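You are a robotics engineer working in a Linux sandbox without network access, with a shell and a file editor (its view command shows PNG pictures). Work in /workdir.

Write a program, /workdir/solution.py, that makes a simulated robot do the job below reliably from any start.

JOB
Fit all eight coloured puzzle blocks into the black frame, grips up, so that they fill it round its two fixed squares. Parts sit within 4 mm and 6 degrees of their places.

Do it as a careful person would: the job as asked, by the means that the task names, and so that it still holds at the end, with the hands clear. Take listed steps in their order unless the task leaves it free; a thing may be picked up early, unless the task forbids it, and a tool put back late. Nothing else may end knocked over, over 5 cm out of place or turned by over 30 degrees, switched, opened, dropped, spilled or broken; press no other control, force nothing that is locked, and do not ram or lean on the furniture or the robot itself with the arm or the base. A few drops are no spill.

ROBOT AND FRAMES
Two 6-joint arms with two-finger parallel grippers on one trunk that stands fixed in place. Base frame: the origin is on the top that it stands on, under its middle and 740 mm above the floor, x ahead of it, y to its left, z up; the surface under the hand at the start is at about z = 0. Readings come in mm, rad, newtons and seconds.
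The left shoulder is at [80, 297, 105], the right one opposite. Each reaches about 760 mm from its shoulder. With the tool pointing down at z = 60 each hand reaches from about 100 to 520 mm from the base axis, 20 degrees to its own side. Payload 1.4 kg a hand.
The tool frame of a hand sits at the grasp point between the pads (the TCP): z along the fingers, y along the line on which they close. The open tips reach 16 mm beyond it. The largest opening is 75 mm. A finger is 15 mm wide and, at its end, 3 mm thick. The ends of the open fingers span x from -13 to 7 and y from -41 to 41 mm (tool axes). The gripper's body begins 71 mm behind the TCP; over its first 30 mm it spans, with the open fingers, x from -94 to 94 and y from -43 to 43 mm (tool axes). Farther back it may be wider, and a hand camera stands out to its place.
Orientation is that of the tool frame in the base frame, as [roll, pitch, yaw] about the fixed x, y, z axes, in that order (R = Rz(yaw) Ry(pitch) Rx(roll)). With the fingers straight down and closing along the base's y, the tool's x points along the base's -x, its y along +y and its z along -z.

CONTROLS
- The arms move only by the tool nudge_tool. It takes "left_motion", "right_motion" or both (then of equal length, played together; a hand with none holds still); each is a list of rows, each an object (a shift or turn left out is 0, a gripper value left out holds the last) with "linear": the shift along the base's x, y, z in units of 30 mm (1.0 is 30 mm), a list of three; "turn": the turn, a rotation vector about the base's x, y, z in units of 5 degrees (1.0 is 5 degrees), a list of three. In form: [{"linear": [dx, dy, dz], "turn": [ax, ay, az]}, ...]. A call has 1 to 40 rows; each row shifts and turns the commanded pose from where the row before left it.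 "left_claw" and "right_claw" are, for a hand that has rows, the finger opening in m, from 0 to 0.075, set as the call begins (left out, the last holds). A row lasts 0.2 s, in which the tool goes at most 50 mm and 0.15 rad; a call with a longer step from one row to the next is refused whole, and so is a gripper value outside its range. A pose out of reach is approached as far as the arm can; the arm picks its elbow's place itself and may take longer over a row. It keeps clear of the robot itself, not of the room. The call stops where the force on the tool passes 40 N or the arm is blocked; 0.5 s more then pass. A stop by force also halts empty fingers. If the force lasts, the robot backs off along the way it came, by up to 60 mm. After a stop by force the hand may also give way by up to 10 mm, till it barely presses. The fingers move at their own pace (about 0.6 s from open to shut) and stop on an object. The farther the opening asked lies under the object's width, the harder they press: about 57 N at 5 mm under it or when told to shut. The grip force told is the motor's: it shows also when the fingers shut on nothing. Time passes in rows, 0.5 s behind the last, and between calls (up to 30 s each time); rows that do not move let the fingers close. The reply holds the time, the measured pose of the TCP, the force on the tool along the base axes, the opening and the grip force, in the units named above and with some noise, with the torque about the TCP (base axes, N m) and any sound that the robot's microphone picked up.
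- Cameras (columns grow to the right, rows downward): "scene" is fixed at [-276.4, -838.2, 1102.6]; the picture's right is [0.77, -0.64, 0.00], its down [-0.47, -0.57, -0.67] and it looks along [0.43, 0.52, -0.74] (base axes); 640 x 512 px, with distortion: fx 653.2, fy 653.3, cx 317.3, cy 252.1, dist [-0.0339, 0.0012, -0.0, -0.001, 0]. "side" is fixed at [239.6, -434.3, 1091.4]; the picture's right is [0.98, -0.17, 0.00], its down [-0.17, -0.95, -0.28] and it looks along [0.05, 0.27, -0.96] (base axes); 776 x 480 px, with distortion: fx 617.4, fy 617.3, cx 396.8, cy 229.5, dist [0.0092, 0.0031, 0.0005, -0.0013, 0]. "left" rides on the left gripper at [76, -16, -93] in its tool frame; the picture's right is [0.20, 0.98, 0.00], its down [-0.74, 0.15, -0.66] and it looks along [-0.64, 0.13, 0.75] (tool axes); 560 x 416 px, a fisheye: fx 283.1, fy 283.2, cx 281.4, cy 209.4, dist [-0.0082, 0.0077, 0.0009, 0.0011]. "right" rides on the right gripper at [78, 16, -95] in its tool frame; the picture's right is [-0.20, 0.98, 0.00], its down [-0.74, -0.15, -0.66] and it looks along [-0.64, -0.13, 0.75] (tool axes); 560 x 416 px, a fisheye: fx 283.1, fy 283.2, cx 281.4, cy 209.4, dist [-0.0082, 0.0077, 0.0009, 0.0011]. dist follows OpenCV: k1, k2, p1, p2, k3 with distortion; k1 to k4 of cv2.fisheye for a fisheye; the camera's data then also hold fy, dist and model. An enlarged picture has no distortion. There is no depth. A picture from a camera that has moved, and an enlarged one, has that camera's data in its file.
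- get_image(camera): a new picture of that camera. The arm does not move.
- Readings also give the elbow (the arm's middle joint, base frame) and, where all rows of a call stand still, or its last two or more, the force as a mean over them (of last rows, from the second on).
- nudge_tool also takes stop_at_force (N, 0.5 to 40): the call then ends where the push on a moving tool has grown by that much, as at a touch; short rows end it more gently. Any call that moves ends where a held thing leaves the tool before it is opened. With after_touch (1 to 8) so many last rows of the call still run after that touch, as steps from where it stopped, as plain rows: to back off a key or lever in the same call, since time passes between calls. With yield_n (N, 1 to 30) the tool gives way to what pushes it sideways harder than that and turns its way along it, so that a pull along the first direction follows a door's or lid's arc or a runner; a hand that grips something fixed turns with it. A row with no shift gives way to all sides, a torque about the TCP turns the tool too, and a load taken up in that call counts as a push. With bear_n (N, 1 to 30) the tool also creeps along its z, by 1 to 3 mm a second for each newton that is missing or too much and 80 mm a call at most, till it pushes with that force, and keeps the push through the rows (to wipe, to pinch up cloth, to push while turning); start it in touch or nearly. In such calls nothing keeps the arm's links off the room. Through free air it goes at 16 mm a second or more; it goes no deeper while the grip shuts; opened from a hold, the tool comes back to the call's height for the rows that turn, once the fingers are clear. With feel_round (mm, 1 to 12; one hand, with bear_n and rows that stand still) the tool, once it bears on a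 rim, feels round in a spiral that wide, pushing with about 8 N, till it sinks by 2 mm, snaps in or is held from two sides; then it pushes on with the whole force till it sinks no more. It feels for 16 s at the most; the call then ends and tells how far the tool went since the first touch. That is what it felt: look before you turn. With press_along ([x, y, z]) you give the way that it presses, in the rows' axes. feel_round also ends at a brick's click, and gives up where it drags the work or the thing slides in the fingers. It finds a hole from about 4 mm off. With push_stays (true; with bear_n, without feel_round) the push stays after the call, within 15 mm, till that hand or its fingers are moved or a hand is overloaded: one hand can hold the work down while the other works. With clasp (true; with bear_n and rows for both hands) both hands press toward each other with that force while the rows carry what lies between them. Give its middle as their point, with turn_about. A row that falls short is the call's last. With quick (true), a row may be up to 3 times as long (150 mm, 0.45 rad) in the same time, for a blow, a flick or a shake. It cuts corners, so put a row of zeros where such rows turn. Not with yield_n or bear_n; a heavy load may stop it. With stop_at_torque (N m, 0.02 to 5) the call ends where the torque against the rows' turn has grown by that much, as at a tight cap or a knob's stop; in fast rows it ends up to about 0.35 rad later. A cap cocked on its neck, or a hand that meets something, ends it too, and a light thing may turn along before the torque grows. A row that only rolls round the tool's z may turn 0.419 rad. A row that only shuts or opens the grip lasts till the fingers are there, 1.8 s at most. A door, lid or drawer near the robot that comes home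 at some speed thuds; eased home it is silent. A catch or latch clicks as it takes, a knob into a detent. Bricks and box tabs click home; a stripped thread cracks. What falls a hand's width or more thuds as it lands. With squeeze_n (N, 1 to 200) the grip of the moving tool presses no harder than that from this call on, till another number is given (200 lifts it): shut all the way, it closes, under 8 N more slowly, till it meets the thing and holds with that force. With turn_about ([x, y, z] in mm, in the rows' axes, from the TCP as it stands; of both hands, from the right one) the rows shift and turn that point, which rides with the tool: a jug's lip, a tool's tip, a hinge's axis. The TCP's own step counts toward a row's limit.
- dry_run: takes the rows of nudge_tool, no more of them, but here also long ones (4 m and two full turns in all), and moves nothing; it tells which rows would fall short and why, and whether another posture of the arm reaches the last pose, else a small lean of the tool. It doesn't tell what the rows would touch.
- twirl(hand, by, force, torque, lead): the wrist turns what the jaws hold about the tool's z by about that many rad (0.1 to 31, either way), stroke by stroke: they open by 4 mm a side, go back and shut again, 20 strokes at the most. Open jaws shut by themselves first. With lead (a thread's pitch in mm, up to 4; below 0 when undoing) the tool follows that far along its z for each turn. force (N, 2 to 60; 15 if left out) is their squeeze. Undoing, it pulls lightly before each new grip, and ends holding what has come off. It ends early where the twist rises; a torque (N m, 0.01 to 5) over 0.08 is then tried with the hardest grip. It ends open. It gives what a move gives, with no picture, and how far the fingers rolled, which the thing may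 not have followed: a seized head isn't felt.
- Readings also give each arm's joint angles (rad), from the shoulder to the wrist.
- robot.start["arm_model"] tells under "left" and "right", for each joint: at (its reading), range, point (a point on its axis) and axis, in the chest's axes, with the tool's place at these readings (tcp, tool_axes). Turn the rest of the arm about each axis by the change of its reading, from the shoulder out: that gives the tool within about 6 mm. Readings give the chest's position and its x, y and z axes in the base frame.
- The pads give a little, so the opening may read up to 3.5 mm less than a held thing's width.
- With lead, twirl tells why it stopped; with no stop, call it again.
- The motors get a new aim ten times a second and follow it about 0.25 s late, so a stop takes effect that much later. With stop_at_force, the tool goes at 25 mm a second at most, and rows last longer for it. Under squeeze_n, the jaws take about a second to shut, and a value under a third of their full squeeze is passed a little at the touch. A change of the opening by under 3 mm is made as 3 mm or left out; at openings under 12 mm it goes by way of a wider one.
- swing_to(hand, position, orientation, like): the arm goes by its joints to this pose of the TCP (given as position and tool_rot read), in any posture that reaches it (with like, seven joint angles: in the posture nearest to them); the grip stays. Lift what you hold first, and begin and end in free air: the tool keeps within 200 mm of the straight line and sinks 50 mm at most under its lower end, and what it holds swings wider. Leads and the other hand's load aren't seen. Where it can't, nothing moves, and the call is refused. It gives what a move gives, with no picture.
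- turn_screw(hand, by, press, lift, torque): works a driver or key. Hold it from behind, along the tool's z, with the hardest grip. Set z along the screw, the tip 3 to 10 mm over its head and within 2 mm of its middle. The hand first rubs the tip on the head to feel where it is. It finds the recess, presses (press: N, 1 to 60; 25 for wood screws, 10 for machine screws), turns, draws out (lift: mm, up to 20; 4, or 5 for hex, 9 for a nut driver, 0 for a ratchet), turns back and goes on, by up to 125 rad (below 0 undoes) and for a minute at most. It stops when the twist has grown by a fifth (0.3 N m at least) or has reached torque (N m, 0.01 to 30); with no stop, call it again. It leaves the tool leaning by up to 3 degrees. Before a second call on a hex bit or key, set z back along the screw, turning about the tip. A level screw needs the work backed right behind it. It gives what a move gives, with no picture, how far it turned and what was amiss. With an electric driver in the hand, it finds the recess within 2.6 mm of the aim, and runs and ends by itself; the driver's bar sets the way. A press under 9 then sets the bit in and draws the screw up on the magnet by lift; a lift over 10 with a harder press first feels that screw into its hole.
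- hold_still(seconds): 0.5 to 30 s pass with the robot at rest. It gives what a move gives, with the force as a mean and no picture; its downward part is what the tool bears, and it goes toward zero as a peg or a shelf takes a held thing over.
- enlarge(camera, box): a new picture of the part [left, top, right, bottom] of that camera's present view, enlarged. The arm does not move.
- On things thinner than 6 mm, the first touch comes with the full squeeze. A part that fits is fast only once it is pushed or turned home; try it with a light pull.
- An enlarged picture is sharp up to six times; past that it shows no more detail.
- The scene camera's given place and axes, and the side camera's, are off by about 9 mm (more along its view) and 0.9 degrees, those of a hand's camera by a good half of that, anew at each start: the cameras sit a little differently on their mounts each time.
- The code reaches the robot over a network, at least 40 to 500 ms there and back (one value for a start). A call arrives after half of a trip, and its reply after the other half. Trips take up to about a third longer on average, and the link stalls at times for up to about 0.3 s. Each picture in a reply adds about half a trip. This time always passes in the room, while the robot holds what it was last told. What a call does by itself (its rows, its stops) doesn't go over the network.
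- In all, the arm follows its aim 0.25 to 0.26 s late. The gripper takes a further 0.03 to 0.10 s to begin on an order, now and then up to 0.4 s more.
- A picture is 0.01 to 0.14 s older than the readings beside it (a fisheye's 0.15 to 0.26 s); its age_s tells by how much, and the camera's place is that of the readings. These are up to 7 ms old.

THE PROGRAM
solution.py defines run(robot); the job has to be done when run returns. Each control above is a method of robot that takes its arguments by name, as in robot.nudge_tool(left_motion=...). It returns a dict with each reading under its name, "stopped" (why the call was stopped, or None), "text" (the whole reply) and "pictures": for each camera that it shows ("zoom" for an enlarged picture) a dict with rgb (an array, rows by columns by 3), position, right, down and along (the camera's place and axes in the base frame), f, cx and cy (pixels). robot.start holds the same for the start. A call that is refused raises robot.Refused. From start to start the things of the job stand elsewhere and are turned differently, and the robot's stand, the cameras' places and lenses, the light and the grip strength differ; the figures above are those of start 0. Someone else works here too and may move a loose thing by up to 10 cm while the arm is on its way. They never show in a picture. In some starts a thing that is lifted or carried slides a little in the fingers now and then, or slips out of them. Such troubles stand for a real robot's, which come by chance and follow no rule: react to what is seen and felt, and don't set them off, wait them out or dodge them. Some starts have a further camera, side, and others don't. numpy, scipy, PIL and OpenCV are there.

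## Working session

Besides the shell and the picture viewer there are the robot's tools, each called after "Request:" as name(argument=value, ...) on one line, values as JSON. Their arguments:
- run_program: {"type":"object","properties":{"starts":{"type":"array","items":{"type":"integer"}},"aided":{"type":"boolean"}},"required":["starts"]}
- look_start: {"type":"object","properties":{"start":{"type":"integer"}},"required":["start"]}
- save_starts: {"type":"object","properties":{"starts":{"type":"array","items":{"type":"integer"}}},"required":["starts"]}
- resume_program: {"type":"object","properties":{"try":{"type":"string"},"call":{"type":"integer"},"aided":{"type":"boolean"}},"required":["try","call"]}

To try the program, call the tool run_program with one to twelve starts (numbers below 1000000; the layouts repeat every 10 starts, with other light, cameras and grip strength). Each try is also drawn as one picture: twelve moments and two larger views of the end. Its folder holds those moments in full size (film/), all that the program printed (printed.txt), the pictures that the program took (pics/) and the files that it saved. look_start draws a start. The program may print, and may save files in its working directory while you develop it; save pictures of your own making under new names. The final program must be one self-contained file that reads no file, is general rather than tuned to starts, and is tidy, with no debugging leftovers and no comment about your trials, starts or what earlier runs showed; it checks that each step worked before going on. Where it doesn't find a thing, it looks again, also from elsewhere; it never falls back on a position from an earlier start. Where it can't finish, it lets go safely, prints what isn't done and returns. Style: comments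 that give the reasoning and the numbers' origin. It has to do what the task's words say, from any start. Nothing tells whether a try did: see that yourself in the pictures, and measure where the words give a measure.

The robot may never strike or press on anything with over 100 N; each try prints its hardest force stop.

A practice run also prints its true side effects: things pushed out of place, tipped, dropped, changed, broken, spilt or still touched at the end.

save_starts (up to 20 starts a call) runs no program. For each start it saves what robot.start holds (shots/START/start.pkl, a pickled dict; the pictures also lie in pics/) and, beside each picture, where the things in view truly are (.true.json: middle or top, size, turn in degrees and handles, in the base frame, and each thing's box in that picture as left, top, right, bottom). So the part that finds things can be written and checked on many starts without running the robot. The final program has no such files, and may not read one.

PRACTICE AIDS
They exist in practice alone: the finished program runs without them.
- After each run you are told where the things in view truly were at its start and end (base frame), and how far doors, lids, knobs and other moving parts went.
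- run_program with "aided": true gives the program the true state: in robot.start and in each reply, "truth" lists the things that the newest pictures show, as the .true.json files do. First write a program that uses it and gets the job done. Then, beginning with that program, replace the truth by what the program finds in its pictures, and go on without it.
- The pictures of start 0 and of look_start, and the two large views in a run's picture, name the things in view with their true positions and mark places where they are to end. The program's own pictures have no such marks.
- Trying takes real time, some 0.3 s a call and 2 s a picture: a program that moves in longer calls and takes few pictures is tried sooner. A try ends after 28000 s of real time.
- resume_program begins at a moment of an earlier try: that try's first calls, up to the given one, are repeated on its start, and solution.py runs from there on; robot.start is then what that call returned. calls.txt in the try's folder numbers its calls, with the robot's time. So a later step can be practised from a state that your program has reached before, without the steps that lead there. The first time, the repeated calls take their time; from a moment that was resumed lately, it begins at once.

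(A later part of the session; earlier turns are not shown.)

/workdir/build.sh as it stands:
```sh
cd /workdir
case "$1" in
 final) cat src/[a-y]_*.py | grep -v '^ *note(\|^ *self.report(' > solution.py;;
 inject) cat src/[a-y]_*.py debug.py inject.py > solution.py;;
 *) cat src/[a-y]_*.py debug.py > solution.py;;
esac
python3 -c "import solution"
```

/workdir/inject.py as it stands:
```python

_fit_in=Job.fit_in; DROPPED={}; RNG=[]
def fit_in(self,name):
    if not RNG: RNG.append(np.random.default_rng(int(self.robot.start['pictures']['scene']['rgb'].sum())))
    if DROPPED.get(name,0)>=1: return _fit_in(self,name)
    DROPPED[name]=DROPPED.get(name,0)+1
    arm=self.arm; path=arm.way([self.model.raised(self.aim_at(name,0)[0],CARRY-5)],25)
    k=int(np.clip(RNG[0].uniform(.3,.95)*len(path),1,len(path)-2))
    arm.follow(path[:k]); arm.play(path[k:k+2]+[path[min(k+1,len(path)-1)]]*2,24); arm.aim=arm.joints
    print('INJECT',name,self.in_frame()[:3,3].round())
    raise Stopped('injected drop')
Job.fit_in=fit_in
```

```bash
cd /workdir; sh build.sh final; cp solution.py final_v2.py; sed -n '/^# -* the arm/,/^# -* the hand.s camera/p' solution.py | sed -n 95,250p
```

```text
        """The pose to which the shoulder joint alone lifts the tool by about that height."""
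        bearing = self.bearing(tool[:3, 3])
        pivot = self.at(self.radius(self.points[1]), bearing, self.points[1, 2])
        turn = np.array([np.sin(bearing), -np.cos(bearing), 0]) * height / np.hypot(*(tool[:3, 3] - pivot)[:2])
        return pose(pivot, turn) @ pose(-pivot) @ tool

    def raised(self, tool, height):
        """A pose that much higher: straight up near the base; far out the reach would not last for that."""
        return pose(height * UP) @ tool if self.radius(tool[:3, 3]) < 340 else self.tipped(tool, height)


def row(shift, turn):
    """A row as the robot takes it, in units of 30 mm and 5 degrees."""
    return {"linear": (shift / 30).tolist(), "turn": (np.degrees(turn) / 5).tolist()}


class Setback(Exception):
    """A step did not work; the block has to be looked for afresh."""


class Bump(Setback):
    """The arm has met something."""


class Arm:
    """Moves one arm by its joints. Friction leaves each joint short of its aim, so the aims lead by as much."""

    def __init__(self, robot, side):
        self.robot, self.side = robot, side
        self.model = Kinematics(robot.start, side)
        self.read(robot.start)
        self.aim = self.joints  # the commanded posture, which no reading tells

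    def read(self, reply):
        side = self.side
        self.tool = pose(reply[side + "_position"])
        self.tool[:3, :3] = Rotation.from_euler("xyz", reply[side + "_tool_rot"]).as_matrix()
        # The pose is told more finely than the joint angles are.
        self.angles = list(reply[side + "_joint angles"])
        self.joints = self.model.solve(self.tool, np.array(self.angles)[self.model.used])[0]
        self.opening = reply[side + "_grip_width"]

    def friction(self, joints):
        """How far the joints trail in a posture: more, the farther shoulder and wrist hold their weight out."""
        tool = self.model.forward(joints)
        lever = self.model.radius(moved(tool, -70 * UP))
        return FRICTION * [1, 0.1 + lever / 465, 1, 1 + 0.6 * np.hypot(*tool[:2, 2]), 1, 1]

    def anchor(self):
        """Rows only shift the commanded pose; a swing to where the tool stands sets it outright."""
        aim = self.joints
        with contextlib.suppress(self.robot.Refused):
            self.read(self.robot.swing_to(hand=self.side, position=self.tool[:3, 3].tolist(), like=self.angles,
                                          orientation=Rotation.from_matrix(self.tool[:3, :3]).as_euler("xyz").tolist()))
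            self.aim = aim

    def steps(self, aims):
        """The shifts and turns that take the commanded pose from one joint aim to the next."""
        poses = [self.model.forward(joints) for joints in (self.aim, *aims)]
        return [(b[:3, 3] - a[:3, 3], turn_of(b @ inverse(a))) for a, b in zip(poses, poses[1:])]

    def play(self, aims, opening=None):
        """Runs through joint aims, a row each, or several where one would be too long."""
        rows = []
        for shift, turn in self.steps(aims):
            # The robot takes 50 mm and 0.15 rad a row, and 40 rows a call.
            count = int(max(np.linalg.norm(shift) / 45, np.linalg.norm(turn) / 0.14)) + 1
            rows += [row(shift / count, turn / count)] * count
        claw = {} if opening is None else {self.side + "_claw": opening / 1000}
        for first in range(0, len(rows), 40):
            reply = self.robot.nudge_tool(**{self.side + "_motion": rows[first:first + 40]}, **claw)
            self.read(reply)
            if reply["stopped"]:
                self.aim = self.joints
                raise (Setback if "left the tool" in reply["stopped"] else Bump)(reply["stopped"])
        self.aim = aims[-1]
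        if "leant on" in reply["text"]:
            raise Bump("the arm has touched something")

    def follow(self, path, opening=None, lead=None):
        """Takes the joints themselves along a path of postures and leaves them at rest."""
        path = np.array(path)
        way = np.sign(np.diff(path, axis=0, prepend=[self.joints])) * (np.abs(path - self.joints).max(0) > 0.001)
        leads = way * ([self.friction(joints) for joints in path] if lead is None else lead)
        aims = np.clip(path + leads, self.model.low, self.model.high)
        # The slack is taken up first, so that all joints set off together, and given back last, so that none creeps.
        self.play([self.joints + 0.7 * leads[0], *aims, aims[-1], aims[-1], path[-1]], opening)

    def line(self, first, goal, pace):
        """Postures from one to a pose, about `pace` mm apart; the tool swings round the base and eases in and out."""
        model = self.model
        last = model.posture(goal)
        last = model.solve(goal, first, margin=0.05)[0] if last is None else last
        places = [model.forward(joints)[:3, 3] for joints in (first, last)]
        ends = [(model.radius(place), model.bearing(place), place[2]) for place in places]
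        length = max(np.linalg.norm(places[1] - places[0]), 250 * np.abs(last - first).max())
        path = []
        for share in (1 - np.cos(np.linspace(0, np.pi, int(1.2 * length / pace) + 4)[1:-1])) / 2:
            joints = first + share * (last - first)
            between = model.forward(joints)
            between[:3, 3] = model.at(*np.average(ends, 0, [1 - share, share]))
            fitted, miss = model.solve(between, joints, margin=0.03)
            path.append(fitted if miss < 1 else joints)
        return path + [last]

    def way(self, goals, pace):
        """Postures through some poses. To get behind the trunk or back, the hand draws in and rises."""
        ends = self.tool, goals[0]
        bearings = np.array([self.model.bearing(tool[:3, 3]) for tool in ends])
        if bearings.max() > BEHIND and bearings.min() < (BESIDE + BEHIND) / 2:
            # Back there it has no room to roll, so it does that in front.
            roll = pose(turn=(bearings.max() - heading_of(ends[bearings.argmax()])) * UP)
            goals = [pointing(self.model.at(DRAWN_IN, bearing, LOOKOUT), bearing, 0.1) @ roll
                     for bearing in np.maximum(bearings, BESIDE)] + goals
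        path = [self.joints]
        for goal in goals:
            path += self.line(path[-1], goal, pace)
        return path[1:]

    def is_clear(self, goals):
        """Whether the way through some poses is clear of the robot itself. Near its parts, a dry run tells."""
        place = goals[-1][:3, 3]
        if self.model.radius(place) > 250 and self.model.bearing(place) < BESIDE - 0.25 and place[1] < 0:
            return True  # far from the arm's base, the trunk and the other hand
        path = self.way(goals, pace=80)
        rows = [row(*step) for step in self.steps(path[::-(len(path) // 40 + 1)][::-1])]
        text = self.robot.dry_run(**{self.side + "_motion": rows})["text"]
        return "would meet" not in text

    def go(self, goal, opening=None, pace=25):
        """A move through free air. Where it falls short by more than friction explains, the aim is set anew."""
        self.follow(self.way([goal], pace), opening)
        short = np.abs(self.aim - self.joints).max()
        if short > 0.025:
            self.anchor()
        if short > 0.3:
            raise Setback("the robot itself is in the arm's way")

    def inch(self, goal, point, lower=True):
        """Works a point of the tool to its place at a nearby pose, 4 mm at a time. Tells whether it got there.

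        Base and elbow stick the worst, so they rest. The wrist sets place and yaw, and the shoulder the
        height; without `lower` the wrist only makes ready for that. A joint that falls short is led
        farther the next time, up to a push of about 5 N."""
        friction, lever = self.friction(self.joints), self.model.radius(self.tool[:3, 3])
        # A turn is not made that is worth under 1 mm in height, or 0.3 mm across.
        lead, least = 0.8 * friction, [1, 1.0 / lever if lower else 1, 1, 0.0015, 0.0018, 0.004]
        for _ in range(12):
            turns = self.model.fine_turns(goal, point, self.joints)
            turns *= np.abs(turns) > least
            if not turns.any():
                return True
            turns /= max(1, abs(turns[1]) * lever / 4, np.abs(turns).max() / 0.03)
            target = self.joints + turns
            self.follow(np.linspace(self.joints, target, 3 + int(np.abs(turns).max() / 0.008))[1:], lead=lead)
            short = np.sign(turns) * (target - self.joints)
```

Request:
run_program(starts=[200,201,202,203,204,205,206,207,208,209,213,215])

```text
start 200: the program ran to its end; ended at 940 s after 494 calls; force stops 0; side effects: none; picture: runs/035_start200/film.png
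truly, at the start (base frame, mm): puzzle block middle [173.0, 62.0, 19.0], turned -70.0 degrees; puzzle block middle [469.0, -132.0, 22.0], turned 59.0 degrees; puzzle block middle [319.0, -368.0, 22.0], turned -107.0 degrees; puzzle block middle [93.0, -161.0, 21.0], turned 99.0 degrees; puzzle block middle [588.0, -319.0, 22.0], turned -7.0 degrees; puzzle block middle [406.0, -385.0, 22.0], turned -137.0 degrees; puzzle block middle [291.0, 15.0, 22.0], turned -53.0 degrees; puzzle block middle [632.0, -471.0, 20.0], turned 18.0 degrees; puzzle frame middle [378.0, -237.0, 16.0], turned -45.0 degrees; puzzle board middle [378.0, -237.0, 7.0], turned -45.0 degrees; orange t-shirt middle [307.0, 210.0, 35.0], its own corners (two of the hem, then the upper outer ends) [[247.0, 164.0, 2.0], [295.0, 227.0, 2.0], [392.0, 148.0, 1.0], [209.0, 229.0, 1.0]], the middle of its top edge [412.0, 229.0, 2.0], 17% lying open; green t-shirt middle [828.0, -309.0, 38.0], its own corners (two of the hem, then the upper outer ends) [[884.0, -333.0, 2.0], [820.0, -321.0, 1.0], [771.0, -227.0, 1.0], [852.0, -259.0, 1.0]], the middle of its top edge [812.0, -285.0, 64.0], 16% lying open
truly, at the end (base frame, mm): puzzle block middle [359.0, -187.0, 27.0], turned -45.0 degrees; puzzle block middle [387.0, -202.0, 27.0], turned 135.0 degrees; puzzle block middle [422.0, -222.0, 27.0], turned -45.0 degrees; puzzle block middle [436.0, -252.0, 27.0], turned -45.0 degrees; puzzle block middle [345.0, -216.0, 27.0], turned -45.0 degrees; puzzle block middle [373.0, -258.0, 27.0], turned -45.0 degrees; puzzle block middle [386.0, -287.0, 27.0], turned -45.0 degrees; puzzle block middle [345.0, -258.0, 27.0], turned -46.0 degrees; puzzle frame middle [379.0, -237.0, 16.0], turned -45.0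 degrees; puzzle board middle [378.0, -237.0, 7.0], turned -45.0 degrees; orange t-shirt middle [307.0, 210.0, 35.0], its own corners (two of the hem, then the upper outer ends) [[247.0, 164.0, 2.0], [295.0, 227.0, 2.0], [392.0, 148.0, 1.0], [209.0, 229.0, 1.0]], the middle of its top edge [412.0, 229.0, 2.0], 17% lying open
All eight blocks are in the frame.

start 201: the program ran to its end; ended at 938 s after 495 calls; force stops 0; side effects: none; picture: runs/035_start201/film.png
truly, at the start (base frame, mm): puzzle block middle [285.0, 23.0, 22.0], turned -8.0 degrees; puzzle block middle [500.0, -103.0, 22.0], turned -103.0 degrees; puzzle block middle [389.0, -353.0, 22.0], turned 138.0 degrees; puzzle block middle [193.0, -50.0, 22.0], turned 106.0 degrees; puzzle block middle [600.0, -222.0, 22.0], turned 113.0 degrees; puzzle block middle [515.0, -422.0, 22.0], turned 135.0 degrees; puzzle block middle [222.0, -224.0, 20.0], turned 135.0 degrees; puzzle block middle [677.0, -408.0, 22.0], turned 52.0 degrees; orange t-shirt middle [342.0, 246.0, 35.0], its own corners (two of the hem, then the upper outer ends) [[283.0, 199.0, 2.0], [330.0, 263.0, 2.0], [427.0, 183.0, 1.0], [244.0, 264.0, 1.0]], the middle of its top edge [449.0, 266.0, 2.0], 18% lying open; puzzle frame middle [414.0, -202.0, 16.0], turned -45.0 degrees; puzzle board middle [414.0, -202.0, 7.0], turned -45.0 degrees
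truly, at the end (base frame, mm): puzzle block middle [393.0, -151.0, 27.0], turned -45.0 degrees; puzzle block middle [422.0, -165.0, 27.0], turned -45.0 degrees; puzzle block middle [457.0, -186.0, 27.0], turned -45.0 degrees; puzzle block middle [471.0, -215.0, 27.0], turned -45.0 degrees; puzzle block middle [379.0, -179.0, 27.0], turned -45.0 degrees; puzzle block middle [408.0, -222.0, 27.0], turned -45.0 degrees; puzzle block middle [422.0, -251.0, 27.0], turned -45.0 degrees; puzzle block middle [380.0, -222.0, 27.0], turned -45.0 degrees; puzzle frame middle [414.0, -201.0, 16.0], turned -45.0 degrees; orange t-shirt middle [342.0, 246.0, 35.0], its own corners (two of the hem, then the upper outer ends) [[283.0, 199.0, 2.0], [330.0, 263.0, 2.0], [427.0, 183.0, 1.0], [244.0, 264.0, 1.0]], the middle of its top edge [449.0, 266.0, 2.0], 18% lying open; puzzle board middle [414.0, -202.0, 7.0], turned -45.0 degrees
Setback with the teal block: it is not as it should be in the fingers
All eight blocks are in the frame.

start 202: the program ran to its end; ended at 875 s after 470 calls; force stops 0; side effects: none; picture: runs/035_start202/film.png
truly, at the start (base frame, mm): puzzle block middle [187.0, 63.0, 20.0], turned -89.0 degrees; puzzle block middle [463.0, -63.0, 22.0], turned -57.0 degrees; puzzle block middle [617.0, -471.0, 22.0], turned -171.0 degrees; puzzle block middle [231.0, -24.0, 22.0], turned 53.0 degrees; puzzle block middle [606.0, -305.0, 22.0], turned -129.0 degrees; puzzle block middle [553.0, -382.0, 22.0], turned -167.0 degrees; puzzle block middle [175.0, -94.0, 22.0], turned -39.0 degrees; puzzle block middle [369.0, -367.0, 20.0], turned -50.0 degrees; orange t-shirt middle [342.0, 246.0, 34.0], its own corners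 (two of the hem, then the upper outer ends) [[283.0, 199.0, 2.0], [330.0, 263.0, 2.0], [427.0, 183.0, 1.0], [244.0, 264.0, 1.0]], the middle of its top edge [449.0, 266.0, 2.0], 18% lying open; puzzle frame middle [414.0, -202.0, 16.0], turned -45.0 degrees; puzzle board middle [414.0, -202.0, 7.0], turned -45.0 degrees
truly, at the end (base frame, mm): puzzle block middle [393.0, -151.0, 27.0], turned -45.0 degrees; puzzle block middle [422.0, -165.0, 27.0], turned 135.0 degrees; puzzle block middle [457.0, -187.0, 27.0], turned -45.0 degrees; puzzle block middle [471.0, -215.0, 27.0], turned -45.0 degrees; puzzle block middle [380.0, -180.0, 27.0], turned -45.0 degrees; puzzle block middle [408.0, -222.0, 27.0], turned -45.0 degrees; puzzle block middle [421.0, -251.0, 27.0], turned -45.0 degrees; puzzle block middle [379.0, -222.0, 27.0], turned -45.0 degrees; puzzle frame middle [414.0, -201.0, 16.0], turned -45.0 degrees; orange t-shirt middle [342.0, 246.0, 34.0], its own corners (two of the hem, then the upper outer ends) [[283.0, 199.0, 2.0], [330.0, 263.0, 2.0], [427.0, 183.0, 1.0], [244.0, 264.0, 1.0]], the middle of its top edge [449.0, 266.0, 2.0], 18% lying open; puzzle board middle [414.0, -202.0, 7.0], turned -45.0 degrees
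Setback with the white block: it is no longer where it was
All eight blocks are in the frame.

start 203: the program ran to its end; ended at 900 s after 481 calls; force stops 0; side effects: none; picture: runs/035_start203/film.png
truly, at the start (base frame, mm): puzzle block middle [361.0, 164.0, 20.0], turned -172.0 degrees; puzzle block middle [401.0, -45.0, 22.0], turned 95.0 degrees; puzzle block middle [258.0, -390.0, 22.0], turned 167.0 degrees; puzzle block middle [290.0, 140.0, 22.0], turned 101.0 degrees; puzzle block middle [291.0, -51.0, 22.0], turned 171.0 degrees; puzzle block middle [291.0, -489.0, 22.0], turned -120.0 degrees; puzzle block middle [156.0, -177.0, 22.0], turned -22.0 degrees; puzzle block middle [405.0, -493.0, 22.0], turned 69.0 degrees; puzzle frame middle [300.0, -185.0, 16.0], turned -90.0 degrees; puzzle board middle [300.0, -185.0, 7.0], turned -90.0 degrees; orange t-shirt middle [566.0, 181.0, 35.0], its own corners (two of the hem, then the upper outer ends) [[491.0, 191.0, 2.0], [569.0, 202.0, 2.0], [582.0, 77.0, 1.0], [510.0, 264.0, 1.0]], the middle of its top edge [653.0, 121.0, 2.0], 17% lying open; green t-shirt middle [567.0, -554.0, 38.0], its own corners (two of the hem, then the upper outer ends) [[589.0, -611.0, 2.0], [553.0, -556.0, 1.0], [585.0, -456.0, 1.0], [620.0, -536.0, 1.0]], the middle of its top edge [572.0, -526.0, 64.0], 16% lying open
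truly, at the end (base frame, mm): puzzle block middle [321.0, -135.0, 27.0], turned -90.0 degrees; puzzle block middle [331.0, -165.0, 27.0], turned -90.0 degrees; puzzle block middle [341.0, -205.0, 27.0], turned -90.0 degrees; puzzle block middle [331.0, -235.0, 27.0], turned -90.0 degrees; puzzle block middle [291.0, -144.0, 27.0], turned -90.0 degrees; puzzle block middle [281.0, -194.0, 27.0], turned -89.0 degrees; puzzle block middle [271.0, -224.0, 27.0], turned -90.0 degrees; puzzle block middle [261.0, -174.0, 27.0], turned -89.0 degrees; puzzle frame middle [301.0, -185.0, 16.0], turned -90.0 degrees; puzzle board middle [300.0, -185.0, 7.0], turned -90.0 degrees; orange t-shirt middle [566.0, 181.0, 35.0], its own corners (two of the hem, then the upper outer ends) [[491.0, 191.0, 2.0], [569.0, 202.0, 2.0], [582.0, 77.0, 1.0], [510.0, 264.0, 1.0]], the middle of its top edge [653.0, 121.0, 2.0], 17% lying open
Setback with the purple block: not seen in its place: purple
Setback with the purple block: stopped in row 6 (right hand): the held thing left the tool; the commanded pose is now the measured one
All eight blocks are in the frame.

start 204: the program ran to its end; ended at 1021 s after 522 calls; force stops 0; side effects: none; picture: runs/035_start204/film.png
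truly, at the start (base frame, mm): puzzle block middle [184.0, 59.0, 20.0], turned 53.0 degrees; puzzle block middle [382.0, 3.0, 22.0], turned -74.0 degrees; puzzle block middle [592.0, -463.0, 22.0], turned 173.0 degrees; puzzle block middle [242.0, -12.0, 22.0], turned -87.0 degrees; puzzle block middle [553.0, -118.0, 18.0], turned 24.0 degrees; puzzle block middle [422.0, -428.0, 19.0], turned -58.0 degrees; puzzle block middle [240.0, -172.0, 22.0], turned 163.0 degrees; puzzle block middle [712.0, -353.0, 22.0], turned 17.0 degrees; orange t-shirt middle [342.0, 246.0, 34.0], its own corners (two of the hem, then the upper outer ends) [[283.0, 199.0, 2.0], [330.0, 263.0, 2.0], [427.0, 183.0, 1.0], [244.0, 264.0, 1.0]], the middle of its top edge [449.0, 266.0, 2.0], 18% lying open; puzzle frame middle [414.0, -202.0, 16.0], turned -45.0 degrees; puzzle board middle [414.0, -202.0, 7.0], turned -45.0 degrees
truly, at the end (base frame, mm): puzzle block middle [392.0, -151.0, 27.0], turned -45.0 degrees; puzzle block middle [421.0, -165.0, 27.0], turned 135.0 degrees; puzzle block middle [455.0, -186.0, 27.0], turned -45.0 degrees; puzzle block middle [470.0, -215.0, 27.0], turned -45.0 degrees; puzzle block middle [378.0, -179.0, 27.0], turned -45.0 degrees; puzzle block middle [406.0, -222.0, 27.0], turned -44.0 degrees; puzzle block middle [420.0, -250.0, 27.0], turned -45.0 degrees; puzzle block middle [712.0, -353.0, 22.0], turned 17.0 degrees; puzzle frame middle [414.0, -201.0, 16.0], turned -45.0 degrees; orange t-shirt middle [342.0, 246.0, 34.0], its own corners (two of the hem, then the upper outer ends) [[283.0, 199.0, 2.0], [330.0, 263.0, 2.0], [427.0, 183.0, 1.0], [244.0, 264.0, 1.0]], the middle of its top edge [449.0, 266.0, 2.0], 18% lying open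; puzzle board middle [414.0, -202.0, 7.0], turned -45.0 degrees
Setback with the teal block: it is out of reach
Setback with the teal block: it is out of reach
Setback with the teal block: it is out of reach
Setback with the teal block: it is out of reach
Setback with the teal block: it is out of reach
Setback with the teal block: it is out of reach
Setback with the teal block: it is out of reach
Setback with the teal block: it is out of reach
Setback with the teal block: it is out of reach
Not done: teal not in the frame.

start 205: the program ran to its end; ended at 988 s after 712 calls; force stops 0; side effects: none; picture: runs/035_start205/film.png
truly, at the start (base frame, mm): puzzle block middle [193.0, -18.0, 22.0], turned 66.0 degrees; puzzle block middle [484.0, -158.0, 22.0], turned -9.0 degrees; puzzle block middle [537.0, -400.0, 22.0], turned -137.0 degrees; puzzle block middle [72.0, -140.0, 21.0], turned -94.0 degrees; puzzle block middle [563.0, -236.0, 22.0], turned -65.0 degrees; puzzle block middle [557.0, -488.0, 22.0], turned -1.0 degrees; puzzle block middle [208.0, -247.0, 22.0], turned -69.0 degrees; puzzle block middle [626.0, -320.0, 22.0], turned 109.0 degrees; orange t-shirt middle [307.0, 210.0, 35.0], its own corners (two of the hem, then the upper outer ends) [[247.0, 164.0, 2.0], [295.0, 227.0, 2.0], [392.0, 148.0, 1.0], [209.0, 229.0, 1.0]], the middle of its top edge [412.0, 229.0, 2.0], 17% lying open; puzzle frame middle [378.0, -237.0, 16.0], turned -45.0 degrees; puzzle board middle [378.0, -237.0, 7.0], turned -45.0 degrees
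truly, at the end (base frame, mm): puzzle block middle [357.0, -187.0, 27.0], turned -45.0 degrees; puzzle block middle [385.0, -201.0, 27.0], turned 135.0 degrees; puzzle block middle [421.0, -222.0, 27.0], turned -45.0 degrees; puzzle block middle [435.0, -251.0, 27.0], turned -45.0 degrees; puzzle block middle [343.0, -215.0, 27.0], turned -45.0 degrees; puzzle block middle [371.0, -258.0, 27.0], turned -44.0 degrees; puzzle block middle [386.0, -286.0, 27.0], turned -45.0 degrees; puzzle block middle [343.0, -258.0, 27.0], turned -45.0 degrees; puzzle frame middle [379.0, -237.0, 16.0], turned -45.0 degrees; puzzle board middle [378.0, -237.0, 7.0], turned -45.0 degrees; orange t-shirt middle [307.0, 210.0, 35.0], its own corners (two of the hem, then the upper outer ends) [[247.0, 164.0, 2.0], [295.0, 227.0, 2.0], [392.0, 148.0, 1.0], [209.0, 229.0, 1.0]], the middle of its top edge [412.0, 229.0, 2.0], 17% lying open
Setback with the orange block: the fingers do not get to its grip
All eight blocks are in the frame.

start 206: the program ran to its end; ended at 982 s after 508 calls; force stops 0; side effects: none; picture: runs/035_start206/film.png
truly, at the start (base frame, mm): puzzle block middle [157.0, 27.0, 21.0], turned -26.0 degrees; puzzle block middle [385.0, -23.0, 22.0], turned 158.0 degrees; puzzle block middle [508.0, -384.0, 22.0], turned 22.0 degrees; puzzle block middle [122.0, -88.0, 22.0], turned 120.0 degrees; puzzle block middle [582.0, -170.0, 22.0], turned -5.0 degrees; puzzle block middle [562.0, -435.0, 22.0], turned 45.0 degrees; puzzle block middle [303.0, 25.0, 22.0], turned -108.0 degrees; puzzle block middle [666.0, -311.0, 22.0], turned -79.0 degrees; orange t-shirt middle [341.0, 247.0, 34.0], its own corners (two of the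 hem, then the upper outer ends) [[283.0, 199.0, 2.0], [330.0, 263.0, 2.0], [427.0, 183.0, 1.0], [244.0, 264.0, 1.0]], the middle of its top edge [449.0, 267.0, 2.0], 18% lying open; puzzle frame middle [414.0, -202.0, 16.0], turned -45.0 degrees; puzzle board middle [414.0, -202.0, 7.0], turned -45.0 degrees
truly, at the end (base frame, mm): puzzle block middle [393.0, -151.0, 27.0], turned -45.0 degrees; puzzle block middle [421.0, -165.0, 27.0], turned -45.0 degrees; puzzle block middle [456.0, -186.0, 27.0], turned -45.0 degrees; puzzle block middle [471.0, -215.0, 27.0], turned -45.0 degrees; puzzle block middle [379.0, -179.0, 27.0], turned -45.0 degrees; puzzle block middle [407.0, -221.0, 27.0], turned -45.0 degrees; puzzle block middle [421.0, -250.0, 27.0], turned -45.0 degrees; puzzle block middle [379.0, -221.0, 27.0], turned -45.0 degrees; puzzle frame middle [414.0, -201.0, 16.0], turned -45.0 degrees; orange t-shirt middle [341.0, 247.0, 34.0], its own corners (two of the hem, then the upper outer ends) [[283.0, 199.0, 2.0], [330.0, 263.0, 2.0], [427.0, 183.0, 1.0], [244.0, 264.0, 1.0]], the middle of its top edge [449.0, 267.0, 2.0], 18% lying open; puzzle board middle [414.0, -201.0, 7.0], turned -45.0 degrees
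All eight blocks are in the frame.

start 207: the program ran to its end; ended at 1012 s after 988 calls; force stops 0; side effects: none; picture: runs/035_start207/film.png
truly, at the start (base frame, mm): puzzle block middle [204.0, 107.0, 18.0], turned 65.0 degrees; puzzle block middle [330.0, -42.0, 22.0], turned 154.0 degrees; puzzle block middle [512.0, -378.0, 22.0], turned 83.0 degrees; puzzle block middle [223.0, 4.0, 22.0], turned -58.0 degrees; puzzle block middle [576.0, -247.0, 22.0], turned 40.0 degrees; puzzle block middle [300.0, -280.0, 22.0], turned 89.0 degrees; puzzle block middle [224.0, -155.0, 22.0], turned 133.0 degrees; puzzle block middle [666.0, -290.0, 22.0], turned 170.0 degrees; orange t-shirt middle [342.0, 246.0, 35.0], its own corners (two of the hem, then the upper outer ends) [[283.0, 199.0, 2.0], [330.0, 263.0, 2.0], [427.0, 183.0, 1.0], [244.0, 264.0, 1.0]], the middle of its top edge [449.0, 266.0, 2.0], 17% lying open; puzzle frame middle [414.0, -202.0, 16.0], turned -45.0 degrees; puzzle board middle [414.0, -202.0, 7.0], turned -45.0 degrees
truly, at the end (base frame, mm): puzzle block middle [392.0, -152.0, 27.0], turned -45.0 degrees; puzzle block middle [421.0, -166.0, 27.0], turned -45.0 degrees; puzzle block middle [455.0, -186.0, 27.0], turned -45.0 degrees; puzzle block middle [470.0, -216.0, 27.0], turned -45.0 degrees; puzzle block middle [378.0, -180.0, 27.0], turned -44.0 degrees; puzzle block middle [407.0, -222.0, 27.0], turned -45.0 degrees; puzzle block middle [420.0, -251.0, 27.0], turned -45.0 degrees; puzzle block middle [378.0, -222.0, 27.0], turned -44.0 degrees; puzzle frame middle [414.0, -201.0, 16.0], turned -45.0 degrees; orange t-shirt middle [342.0, 246.0, 35.0], its own corners (two of the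 hem, then the upper outer ends) [[283.0, 199.0, 2.0], [330.0, 263.0, 2.0], [427.0, 183.0, 1.0], [244.0, 264.0, 1.0]], the middle of its top edge [449.0, 266.0, 2.0], 17% lying open; puzzle board middle [414.0, -202.0, 7.0], turned -45.0 degrees
Setback with the red block: it is no longer where it was
Setback with the red block: the robot itself is in the arm's way
Setback with the red block: the robot itself is in the arm's way
Setback with the red block: the robot itself is in the arm's way
Setback with the red block: the robot itself is in the arm's way
Setback with the red block: the robot itself is in the arm's way
All eight blocks are in the frame.

start 208: the program ran to its end; ended at 875 s after 448 calls; force stops 0; side effects: none; picture: runs/035_start208/film.png
truly, at the start (base frame, mm): puzzle block middle [156.0, 32.0, 22.0], turned -57.0 degrees; puzzle block middle [344.0, -22.0, 22.0], turned -122.0 degrees; puzzle block middle [255.0, -315.0, 22.0], turned 69.0 degrees; puzzle block middle [125.0, -73.0, 22.0], turned -149.0 degrees; puzzle block middle [474.0, -136.0, 22.0], turned 10.0 degrees; puzzle block middle [549.0, -417.0, 22.0], turned 81.0 degrees; puzzle block middle [197.0, -180.0, 22.0], turned 100.0 degrees; puzzle block middle [355.0, -400.0, 22.0], turned 136.0 degrees; puzzle frame middle [378.0, -237.0, 16.0], turned -45.0 degrees; puzzle board middle [378.0, -237.0, 7.0], turned -45.0 degrees; orange t-shirt middle [307.0, 210.0, 35.0], its own corners (two of the hem, then the upper outer ends) [[247.0, 164.0, 2.0], [295.0, 227.0, 2.0], [392.0, 148.0, 1.0], [209.0, 229.0, 1.0]], the middle of its top edge [412.0, 229.0, 2.0], 17% lying open; green t-shirt middle [828.0, -309.0, 38.0], its own corners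 (two of the hem, then the upper outer ends) [[884.0, -333.0, 2.0], [820.0, -321.0, 1.0], [771.0, -227.0, 1.0], [852.0, -259.0, 1.0]], the middle of its top edge [812.0, -285.0, 64.0], 16% lying open
truly, at the end (base frame, mm): puzzle block middle [358.0, -186.0, 27.0], turned -45.0 degrees; puzzle block middle [386.0, -201.0, 27.0], turned -45.0 degrees; puzzle block middle [422.0, -222.0, 27.0], turned -45.0 degrees; puzzle block middle [436.0, -251.0, 27.0], turned -46.0 degrees; puzzle block middle [345.0, -214.0, 27.0], turned -45.0 degrees; puzzle block middle [372.0, -257.0, 27.0], turned -46.0 degrees; puzzle block middle [386.0, -287.0, 27.0], turned -45.0 degrees; puzzle block middle [344.0, -257.0, 27.0], turned -45.0 degrees; puzzle frame middle [379.0, -237.0, 16.0], turned -45.0 degrees; puzzle board middle [378.0, -237.0, 7.0], turned -45.0 degrees; orange t-shirt middle [307.0, 210.0, 35.0], its own corners (two of the hem, then the upper outer ends) [[247.0, 164.0, 2.0], [295.0, 227.0, 2.0], [392.0, 148.0, 1.0], [209.0, 229.0, 1.0]], the middle of its top edge [412.0, 229.0, 2.0], 17% lying open
Setback with the red block: the hand does not get over its grip
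All eight blocks are in the frame.

start 209: the program ran to its end; ended at 901 s after 451 calls; force stops 0; side effects: none; picture: runs/035_start209/film.png
truly, at the start (base frame, mm): puzzle block middle [207.0, -59.0, 22.0], turned 69.0 degrees; puzzle block middle [381.0, 12.0, 22.0], turned 123.0 degrees; puzzle block middle [639.0, -301.0, 22.0], turned -88.0 degrees; puzzle block middle [156.0, 35.0, 19.0], turned 49.0 degrees; puzzle block middle [537.0, -260.0, 22.0], turned 149.0 degrees; puzzle block middle [571.0, -363.0, 22.0], turned -138.0 degrees; puzzle block middle [276.0, 59.0, 22.0], turned -55.0 degrees; puzzle block middle [343.0, -279.0, 22.0], turned -50.0 degrees; orange t-shirt middle [342.0, 246.0, 34.0], its own corners (two of the hem, then the upper outer ends) [[283.0, 199.0, 2.0], [330.0, 263.0, 2.0], [427.0, 183.0, 1.0], [244.0, 264.0, 1.0]], the middle of its top edge [449.0, 266.0, 2.0], 18% lying open; puzzle frame middle [414.0, -202.0, 16.0], turned -45.0 degrees; puzzle board middle [414.0, -202.0, 7.0], turned -45.0 degrees
truly, at the end (base frame, mm): puzzle block middle [394.0, -152.0, 27.0], turned -45.0 degrees; puzzle block middle [422.0, -166.0, 27.0], turned -45.0 degrees; puzzle block middle [457.0, -187.0, 27.0], turned -45.0 degrees; puzzle block middle [471.0, -215.0, 27.0], turned -45.0 degrees; puzzle block middle [380.0, -181.0, 27.0], turned -45.0 degrees; puzzle block middle [408.0, -223.0, 27.0], turned -45.0 degrees; puzzle block middle [422.0, -251.0, 27.0], turned -45.0 degrees; puzzle block middle [379.0, -223.0, 27.0], turned -45.0 degrees; puzzle frame middle [414.0, -202.0, 16.0], turned -45.0 degrees; orange t-shirt middle [342.0, 246.0, 34.0], its own corners (two of the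 hem, then the upper outer ends) [[283.0, 199.0, 2.0], [330.0, 263.0, 2.0], [427.0, 183.0, 1.0], [244.0, 264.0, 1.0]], the middle of its top edge [449.0, 266.0, 2.0], 18% lying open; puzzle board middle [414.0, -202.0, 7.0], turned -45.0 degrees
All eight blocks are in the frame.

start 213: the program ran to its end; ended at 987 s after 449 calls; force stops 0; side effects: none; picture: runs/035_start213/film.png
truly, at the start (base frame, mm): puzzle block middle [361.0, 164.0, 20.0], turned -172.0 degrees; puzzle block middle [401.0, -45.0, 22.0], turned 95.0 degrees; puzzle block middle [258.0, -390.0, 22.0], turned 167.0 degrees; puzzle block middle [290.0, 140.0, 22.0], turned 101.0 degrees; puzzle block middle [291.0, -51.0, 22.0], turned 171.0 degrees; puzzle block middle [291.0, -489.0, 22.0], turned -120.0 degrees; puzzle block middle [156.0, -177.0, 22.0], turned -22.0 degrees; puzzle block middle [405.0, -493.0, 22.0], turned 69.0 degrees; puzzle frame middle [300.0, -185.0, 16.0], turned -90.0 degrees; puzzle board middle [300.0, -185.0, 7.0], turned -90.0 degrees; orange t-shirt middle [566.0, 181.0, 35.0], its own corners (two of the hem, then the upper outer ends) [[491.0, 191.0, 2.0], [569.0, 202.0, 2.0], [582.0, 77.0, 1.0], [510.0, 264.0, 1.0]], the middle of its top edge [653.0, 121.0, 2.0], 17% lying open; green t-shirt middle [567.0, -554.0, 38.0], its own corners (two of the hem, then the upper outer ends) [[589.0, -611.0, 2.0], [553.0, -556.0, 1.0], [585.0, -456.0, 1.0], [620.0, -536.0, 1.0]], the middle of its top edge [572.0, -526.0, 64.0], 16% lying open
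truly, at the end (base frame, mm): puzzle block middle [321.0, -134.0, 27.0], turned -90.0 degrees; puzzle block middle [331.0, -164.0, 27.0], turned -90.0 degrees; puzzle block middle [341.0, -204.0, 27.0], turned -90.0 degrees; puzzle block middle [331.0, -235.0, 27.0], turned -90.0 degrees; puzzle block middle [291.0, -144.0, 27.0], turned -90.0 degrees; puzzle block middle [281.0, -195.0, 27.0], turned -90.0 degrees; puzzle block middle [271.0, -225.0, 27.0], turned -90.0 degrees; puzzle block middle [262.0, -174.0, 27.0], turned -90.0 degrees; puzzle frame middle [301.0, -185.0, 16.0], turned -90.0 degrees; puzzle board middle [300.0, -185.0, 7.0], turned -90.0 degrees; orange t-shirt middle [566.0, 181.0, 35.0], its own corners (two of the hem, then the upper outer ends) [[491.0, 191.0, 2.0], [569.0, 202.0, 2.0], [582.0, 77.0, 1.0], [510.0, 264.0, 1.0]], the middle of its top edge [653.0, 121.0, 2.0], 17% lying open
Setback with the green block: stopped in row 12 (right hand): the held thing left the tool; the commanded pose is now the measured one
All eight blocks are in the frame.

start 215: the program ran to its end; ended at 1014 s after 737 calls; force stops 0; side effects: none; picture: runs/035_start215/film.png
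truly, at the start (base frame, mm): puzzle block middle [193.0, -18.0, 22.0], turned 66.0 degrees; puzzle block middle [484.0, -158.0, 22.0], turned -9.0 degrees; puzzle block middle [537.0, -400.0, 22.0], turned -137.0 degrees; puzzle block middle [72.0, -140.0, 21.0], turned -94.0 degrees; puzzle block middle [563.0, -236.0, 22.0], turned -65.0 degrees; puzzle block middle [557.0, -488.0, 22.0], turned -1.0 degrees; puzzle block middle [208.0, -247.0, 22.0], turned -69.0 degrees; puzzle block middle [626.0, -320.0, 22.0], turned 109.0 degrees; orange t-shirt middle [307.0, 210.0, 35.0], its own corners (two of the hem, then the upper outer ends) [[247.0, 164.0, 2.0], [295.0, 227.0, 2.0], [392.0, 148.0, 1.0], [209.0, 229.0, 1.0]], the middle of its top edge [412.0, 229.0, 2.0], 17% lying open; puzzle frame middle [378.0, -237.0, 16.0], turned -45.0 degrees; puzzle board middle [378.0, -237.0, 7.0], turned -45.0 degrees
truly, at the end (base frame, mm): puzzle block middle [357.0, -187.0, 27.0], turned -45.0 degrees; puzzle block middle [385.0, -201.0, 27.0], turned 135.0 degrees; puzzle block middle [422.0, -223.0, 27.0], turned -45.0 degrees; puzzle block middle [435.0, -251.0, 27.0], turned -45.0 degrees; puzzle block middle [342.0, -216.0, 27.0], turned -45.0 degrees; puzzle block middle [371.0, -258.0, 27.0], turned -44.0 degrees; puzzle block middle [385.0, -286.0, 27.0], turned -44.0 degrees; puzzle block middle [343.0, -258.0, 27.0], turned -45.0 degrees; puzzle frame middle [378.0, -237.0, 16.0], turned -45.0 degrees; puzzle board middle [378.0, -237.0, 7.0], turned -45.0 degrees; orange t-shirt middle [307.0, 210.0, 35.0], its own corners (two of the hem, then the upper outer ends) [[247.0, 164.0, 2.0], [295.0, 227.0, 2.0], [392.0, 148.0, 1.0], [209.0, 229.0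, 1.0]], the middle of its top edge [412.0, 229.0, 2.0], 17% lying open
Setback with the orange block: it is no longer where it was
All eight blocks are in the frame.
```

```bash
cd /workdir; sh build.sh
```

```text
(no output)
```

Request:
run_program(starts=[204,207,205,203,208], aided=true)

```text
start 204: the program ran to its end; ended at 891 s after 464 calls; force stops 0; side effects: none; picture: runs/036_start204/film.png
truly, at the start (base frame, mm): puzzle block middle [184.0, 59.0, 20.0], turned 53.0 degrees; puzzle block middle [382.0, 3.0, 22.0], turned -74.0 degrees; puzzle block middle [592.0, -463.0, 22.0], turned 173.0 degrees; puzzle block middle [242.0, -12.0, 22.0], turned -87.0 degrees; puzzle block middle [553.0, -118.0, 18.0], turned 24.0 degrees; puzzle block middle [422.0, -428.0, 19.0], turned -58.0 degrees; puzzle block middle [240.0, -172.0, 22.0], turned 163.0 degrees; puzzle block middle [712.0, -353.0, 22.0], turned 17.0 degrees; orange t-shirt middle [342.0, 246.0, 34.0], its own corners (two of the hem, then the upper outer ends) [[283.0, 199.0, 2.0], [330.0, 263.0, 2.0], [427.0, 183.0, 1.0], [244.0, 264.0, 1.0]], the middle of its top edge [449.0, 266.0, 2.0], 18% lying open; puzzle frame middle [414.0, -202.0, 16.0], turned -45.0 degrees; puzzle board middle [414.0, -202.0, 7.0], turned -45.0 degrees
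truly, at the end (base frame, mm): puzzle block middle [392.0, -151.0, 27.0], turned -45.0 degrees; puzzle block middle [420.0, -166.0, 27.0], turned 135.0 degrees; puzzle block middle [456.0, -187.0, 27.0], turned -44.0 degrees; puzzle block middle [471.0, -216.0, 27.0], turned -45.0 degrees; puzzle block middle [378.0, -179.0, 27.0], turned -45.0 degrees; puzzle block middle [407.0, -222.0, 27.0], turned -45.0 degrees; puzzle block middle [421.0, -251.0, 27.0], turned -45.0 degrees; puzzle block middle [378.0, -222.0, 27.0], turned -45.0 degrees; puzzle frame middle [414.0, -201.0, 16.0], turned -45.0 degrees; orange t-shirt middle [342.0, 246.0, 34.0], its own corners (two of the hem, then the upper outer ends) [[283.0, 199.0, 2.0], [330.0, 263.0, 2.0], [427.0, 183.0, 1.0], [244.0, 264.0, 1.0]], the middle of its top edge [449.0, 266.0, 2.0], 18% lying open; puzzle board middle [414.0, -202.0, 7.0], turned -45.0 degrees
All eight blocks are in the frame. #464 [110]

start 207: the program ran to its end; ended at 809 s after 426 calls; force stops 0; side effects: none; picture: runs/036_start207/film.png
truly, at the start (base frame, mm): puzzle block middle [204.0, 107.0, 18.0], turned 65.0 degrees; puzzle block middle [330.0, -42.0, 22.0], turned 154.0 degrees; puzzle block middle [512.0, -378.0, 22.0], turned 83.0 degrees; puzzle block middle [223.0, 4.0, 22.0], turned -58.0 degrees; puzzle block middle [576.0, -247.0, 22.0], turned 40.0 degrees; puzzle block middle [300.0, -280.0, 22.0], turned 89.0 degrees; puzzle block middle [224.0, -155.0, 22.0], turned 133.0 degrees; puzzle block middle [666.0, -290.0, 22.0], turned 170.0 degrees; orange t-shirt middle [342.0, 246.0, 35.0], its own corners (two of the hem, then the upper outer ends) [[283.0, 199.0, 2.0],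 [330.0, 263.0, 2.0], [427.0, 183.0, 1.0], [244.0, 264.0, 1.0]], the middle of its top edge [449.0, 266.0, 2.0], 17% lying open; puzzle frame middle [414.0, -202.0, 16.0], turned -45.0 degrees; puzzle board middle [414.0, -202.0, 7.0], turned -45.0 degrees
truly, at the end (base frame, mm): puzzle block middle [392.0, -151.0, 27.0], turned -45.0 degrees; puzzle block middle [421.0, -165.0, 27.0], turned -44.0 degrees; puzzle block middle [456.0, -186.0, 27.0], turned -46.0 degrees; puzzle block middle [470.0, -215.0, 27.0], turned -45.0 degrees; puzzle block middle [379.0, -180.0, 27.0], turned -45.0 degrees; puzzle block middle [407.0, -222.0, 27.0], turned -45.0 degrees; puzzle block middle [421.0, -251.0, 27.0], turned -45.0 degrees; puzzle block middle [379.0, -222.0, 27.0], turned -45.0 degrees; puzzle frame middle [414.0, -201.0, 16.0], turned -45.0 degrees; orange t-shirt middle [342.0, 246.0, 35.0], its own corners (two of the hem, then the upper outer ends) [[283.0, 199.0, 2.0], [330.0, 263.0, 2.0], [427.0, 183.0, 1.0], [244.0, 264.0, 1.0]], the middle of its top edge [449.0, 266.0, 2.0], 17% lying open; puzzle board middle [414.0, -202.0, 7.0], turned -45.0 degrees
All eight blocks are in the frame. #426 [103]

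start 205: the program ran to its end; ended at 924 s after 571 calls; force stops 0; side effects: none; picture: runs/036_start205/film.png
truly, at the start (base frame, mm): puzzle block middle [193.0, -18.0, 22.0], turned 66.0 degrees; puzzle block middle [484.0, -158.0, 22.0], turned -9.0 degrees; puzzle block middle [537.0, -400.0, 22.0], turned -137.0 degrees; puzzle block middle [72.0, -140.0, 21.0], turned -94.0 degrees; puzzle block middle [563.0, -236.0, 22.0], turned -65.0 degrees; puzzle block middle [557.0, -488.0, 22.0], turned -1.0 degrees; puzzle block middle [208.0, -247.0, 22.0], turned -69.0 degrees; puzzle block middle [626.0, -320.0, 22.0], turned 109.0 degrees; orange t-shirt middle [307.0, 210.0, 35.0], its own corners (two of the hem, then the upper outer ends) [[247.0, 164.0, 2.0], [295.0, 227.0, 2.0], [392.0, 148.0, 1.0], [209.0, 229.0, 1.0]], the middle of its top edge [412.0, 229.0, 2.0], 17% lying open; puzzle frame middle [378.0, -237.0, 16.0], turned -45.0 degrees; puzzle board middle [378.0, -237.0, 7.0], turned -45.0 degrees
truly, at the end (base frame, mm): puzzle block middle [358.0, -188.0, 27.0], turned -45.0 degrees; puzzle block middle [386.0, -202.0, 27.0], turned 135.0 degrees; puzzle block middle [422.0, -224.0, 27.0], turned -45.0 degrees; puzzle block middle [435.0, -252.0, 27.0], turned -45.0 degrees; puzzle block middle [344.0, -216.0, 27.0], turned -46.0 degrees; puzzle block middle [372.0, -259.0, 27.0], turned -46.0 degrees; puzzle block middle [386.0, -287.0, 27.0], turned -45.0 degrees; puzzle block middle [343.0, -259.0, 27.0], turned -45.0 degrees; puzzle frame middle [378.0, -237.0, 16.0], turned -45.0 degrees; puzzle board middle [378.0, -237.0, 7.0], turned -45.0 degrees; orange t-shirt middle [307.0, 210.0, 35.0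], its own corners (two of the hem, then the upper outer ends) [[247.0, 164.0, 2.0], [295.0, 227.0, 2.0], [392.0, 148.0, 1.0], [209.0, 229.0, 1.0]], the middle of its top edge [412.0, 229.0, 2.0], 17% lying open
All eight blocks are in the frame. #571 [106]

start 203: the program ran to its end; ended at 971 s after 508 calls; force stops 0; side effects: none; picture: runs/036_start203/film.png
truly, at the start (base frame, mm): puzzle block middle [361.0, 164.0, 20.0], turned -172.0 degrees; puzzle block middle [401.0, -45.0, 22.0], turned 95.0 degrees; puzzle block middle [258.0, -390.0, 22.0], turned 167.0 degrees; puzzle block middle [290.0, 140.0, 22.0], turned 101.0 degrees; puzzle block middle [291.0, -51.0, 22.0], turned 171.0 degrees; puzzle block middle [291.0, -489.0, 22.0], turned -120.0 degrees; puzzle block middle [156.0, -177.0, 22.0], turned -22.0 degrees; puzzle block middle [405.0, -493.0, 22.0], turned 69.0 degrees; puzzle frame middle [300.0, -185.0, 16.0], turned -90.0 degrees; puzzle board middle [300.0, -185.0, 7.0], turned -90.0 degrees; orange t-shirt middle [566.0, 181.0, 35.0], its own corners (two of the hem, then the upper outer ends) [[491.0, 191.0, 2.0], [569.0, 202.0, 2.0], [582.0, 77.0, 1.0], [510.0, 264.0, 1.0]], the middle of its top edge [653.0, 121.0, 2.0], 17% lying open; green t-shirt middle [567.0, -554.0, 38.0], its own corners (two of the hem, then the upper outer ends) [[589.0, -611.0, 2.0], [553.0, -556.0, 1.0], [585.0, -456.0, 1.0], [620.0, -536.0, 1.0]], the middle of its top edge [572.0, -526.0, 64.0], 16% lying open
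truly, at the end (base frame, mm): puzzle block middle [321.0, -135.0, 27.0], turned -90.0 degrees; puzzle block middle [331.0, -165.0, 27.0], turned -90.0 degrees; puzzle block middle [341.0, -205.0, 27.0], turned -90.0 degrees; puzzle block middle [331.0, -235.0, 27.0], turned -90.0 degrees; puzzle block middle [291.0, -145.0, 27.0], turned -90.0 degrees; puzzle block middle [281.0, -195.0, 27.0], turned -90.0 degrees; puzzle block middle [271.0, -225.0, 27.0], turned -90.0 degrees; puzzle block middle [261.0, -174.0, 27.0], turned -90.0 degrees; puzzle frame middle [301.0, -185.0, 16.0], turned -90.0 degrees; puzzle board middle [300.0, -185.0, 7.0], turned -90.0 degrees; orange t-shirt middle [566.0, 181.0, 35.0], its own corners (two of the hem, then the upper outer ends) [[491.0, 191.0, 2.0], [569.0, 202.0, 2.0], [582.0, 77.0, 1.0], [510.0, 264.0, 1.0]], the middle of its top edge [653.0, 121.0, 2.0], 17% lying open
All eight blocks are in the frame. #508 [107]

start 208: the program ran to its end; ended at 976 s after 484 calls; force stops 0; side effects: none; picture: runs/036_start208/film.png
truly, at the start (base frame, mm): puzzle block middle [156.0, 32.0, 22.0], turned -57.0 degrees; puzzle block middle [344.0, -22.0, 22.0], turned -122.0 degrees; puzzle block middle [255.0, -315.0, 22.0], turned 69.0 degrees; puzzle block middle [125.0, -73.0, 22.0], turned -149.0 degrees; puzzle block middle [474.0, -136.0, 22.0], turned 10.0 degrees; puzzle block middle [549.0, -417.0, 22.0], turned 81.0 degrees; puzzle block middle [197.0, -180.0, 22.0], turned 100.0 degrees; puzzle block middle [355.0, -400.0, 22.0], turned 136.0 degrees; puzzle frame middle [378.0, -237.0, 16.0], turned -45.0 degrees; puzzle board middle [378.0, -237.0, 7.0], turned -45.0 degrees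; orange t-shirt middle [307.0, 210.0, 35.0], its own corners (two of the hem, then the upper outer ends) [[247.0, 164.0, 2.0], [295.0, 227.0, 2.0], [392.0, 148.0, 1.0], [209.0, 229.0, 1.0]], the middle of its top edge [412.0, 229.0, 2.0], 17% lying open; green t-shirt middle [828.0, -309.0, 38.0], its own corners (two of the hem, then the upper outer ends) [[884.0, -333.0, 2.0], [820.0, -321.0, 1.0], [771.0, -227.0, 1.0], [852.0, -259.0, 1.0]], the middle of its top edge [812.0, -285.0, 64.0], 16% lying open
truly, at the end (base frame, mm): puzzle block middle [358.0, -187.0, 27.0], turned -45.0 degrees; puzzle block middle [387.0, -201.0, 27.0], turned -45.0 degrees; puzzle block middle [422.0, -222.0, 27.0], turned -45.0 degrees; puzzle block middle [436.0, -251.0, 27.0], turned -45.0 degrees; puzzle block middle [344.0, -214.0, 27.0], turned -45.0 degrees; puzzle block middle [373.0, -258.0, 27.0], turned -45.0 degrees; puzzle block middle [387.0, -287.0, 27.0], turned -45.0 degrees; puzzle block middle [343.0, -257.0, 27.0], turned -45.0 degrees; puzzle frame middle [379.0, -237.0, 16.0], turned -45.0 degrees; puzzle board middle [378.0, -237.0, 7.0], turned -45.0 degrees; orange t-shirt middle [307.0, 210.0, 35.0], its own corners (two of the hem, then the upper outer ends) [[247.0, 164.0, 2.0], [295.0, 227.0, 2.0], [392.0, 148.0, 1.0], [209.0, 229.0, 1.0]], the middle of its top edge [412.0, 229.0, 2.0], 17% lying open
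Setback with the white block: the fingers do not get to its grip #410 [93]
All eight blocks are in the frame. #484 [108]
```

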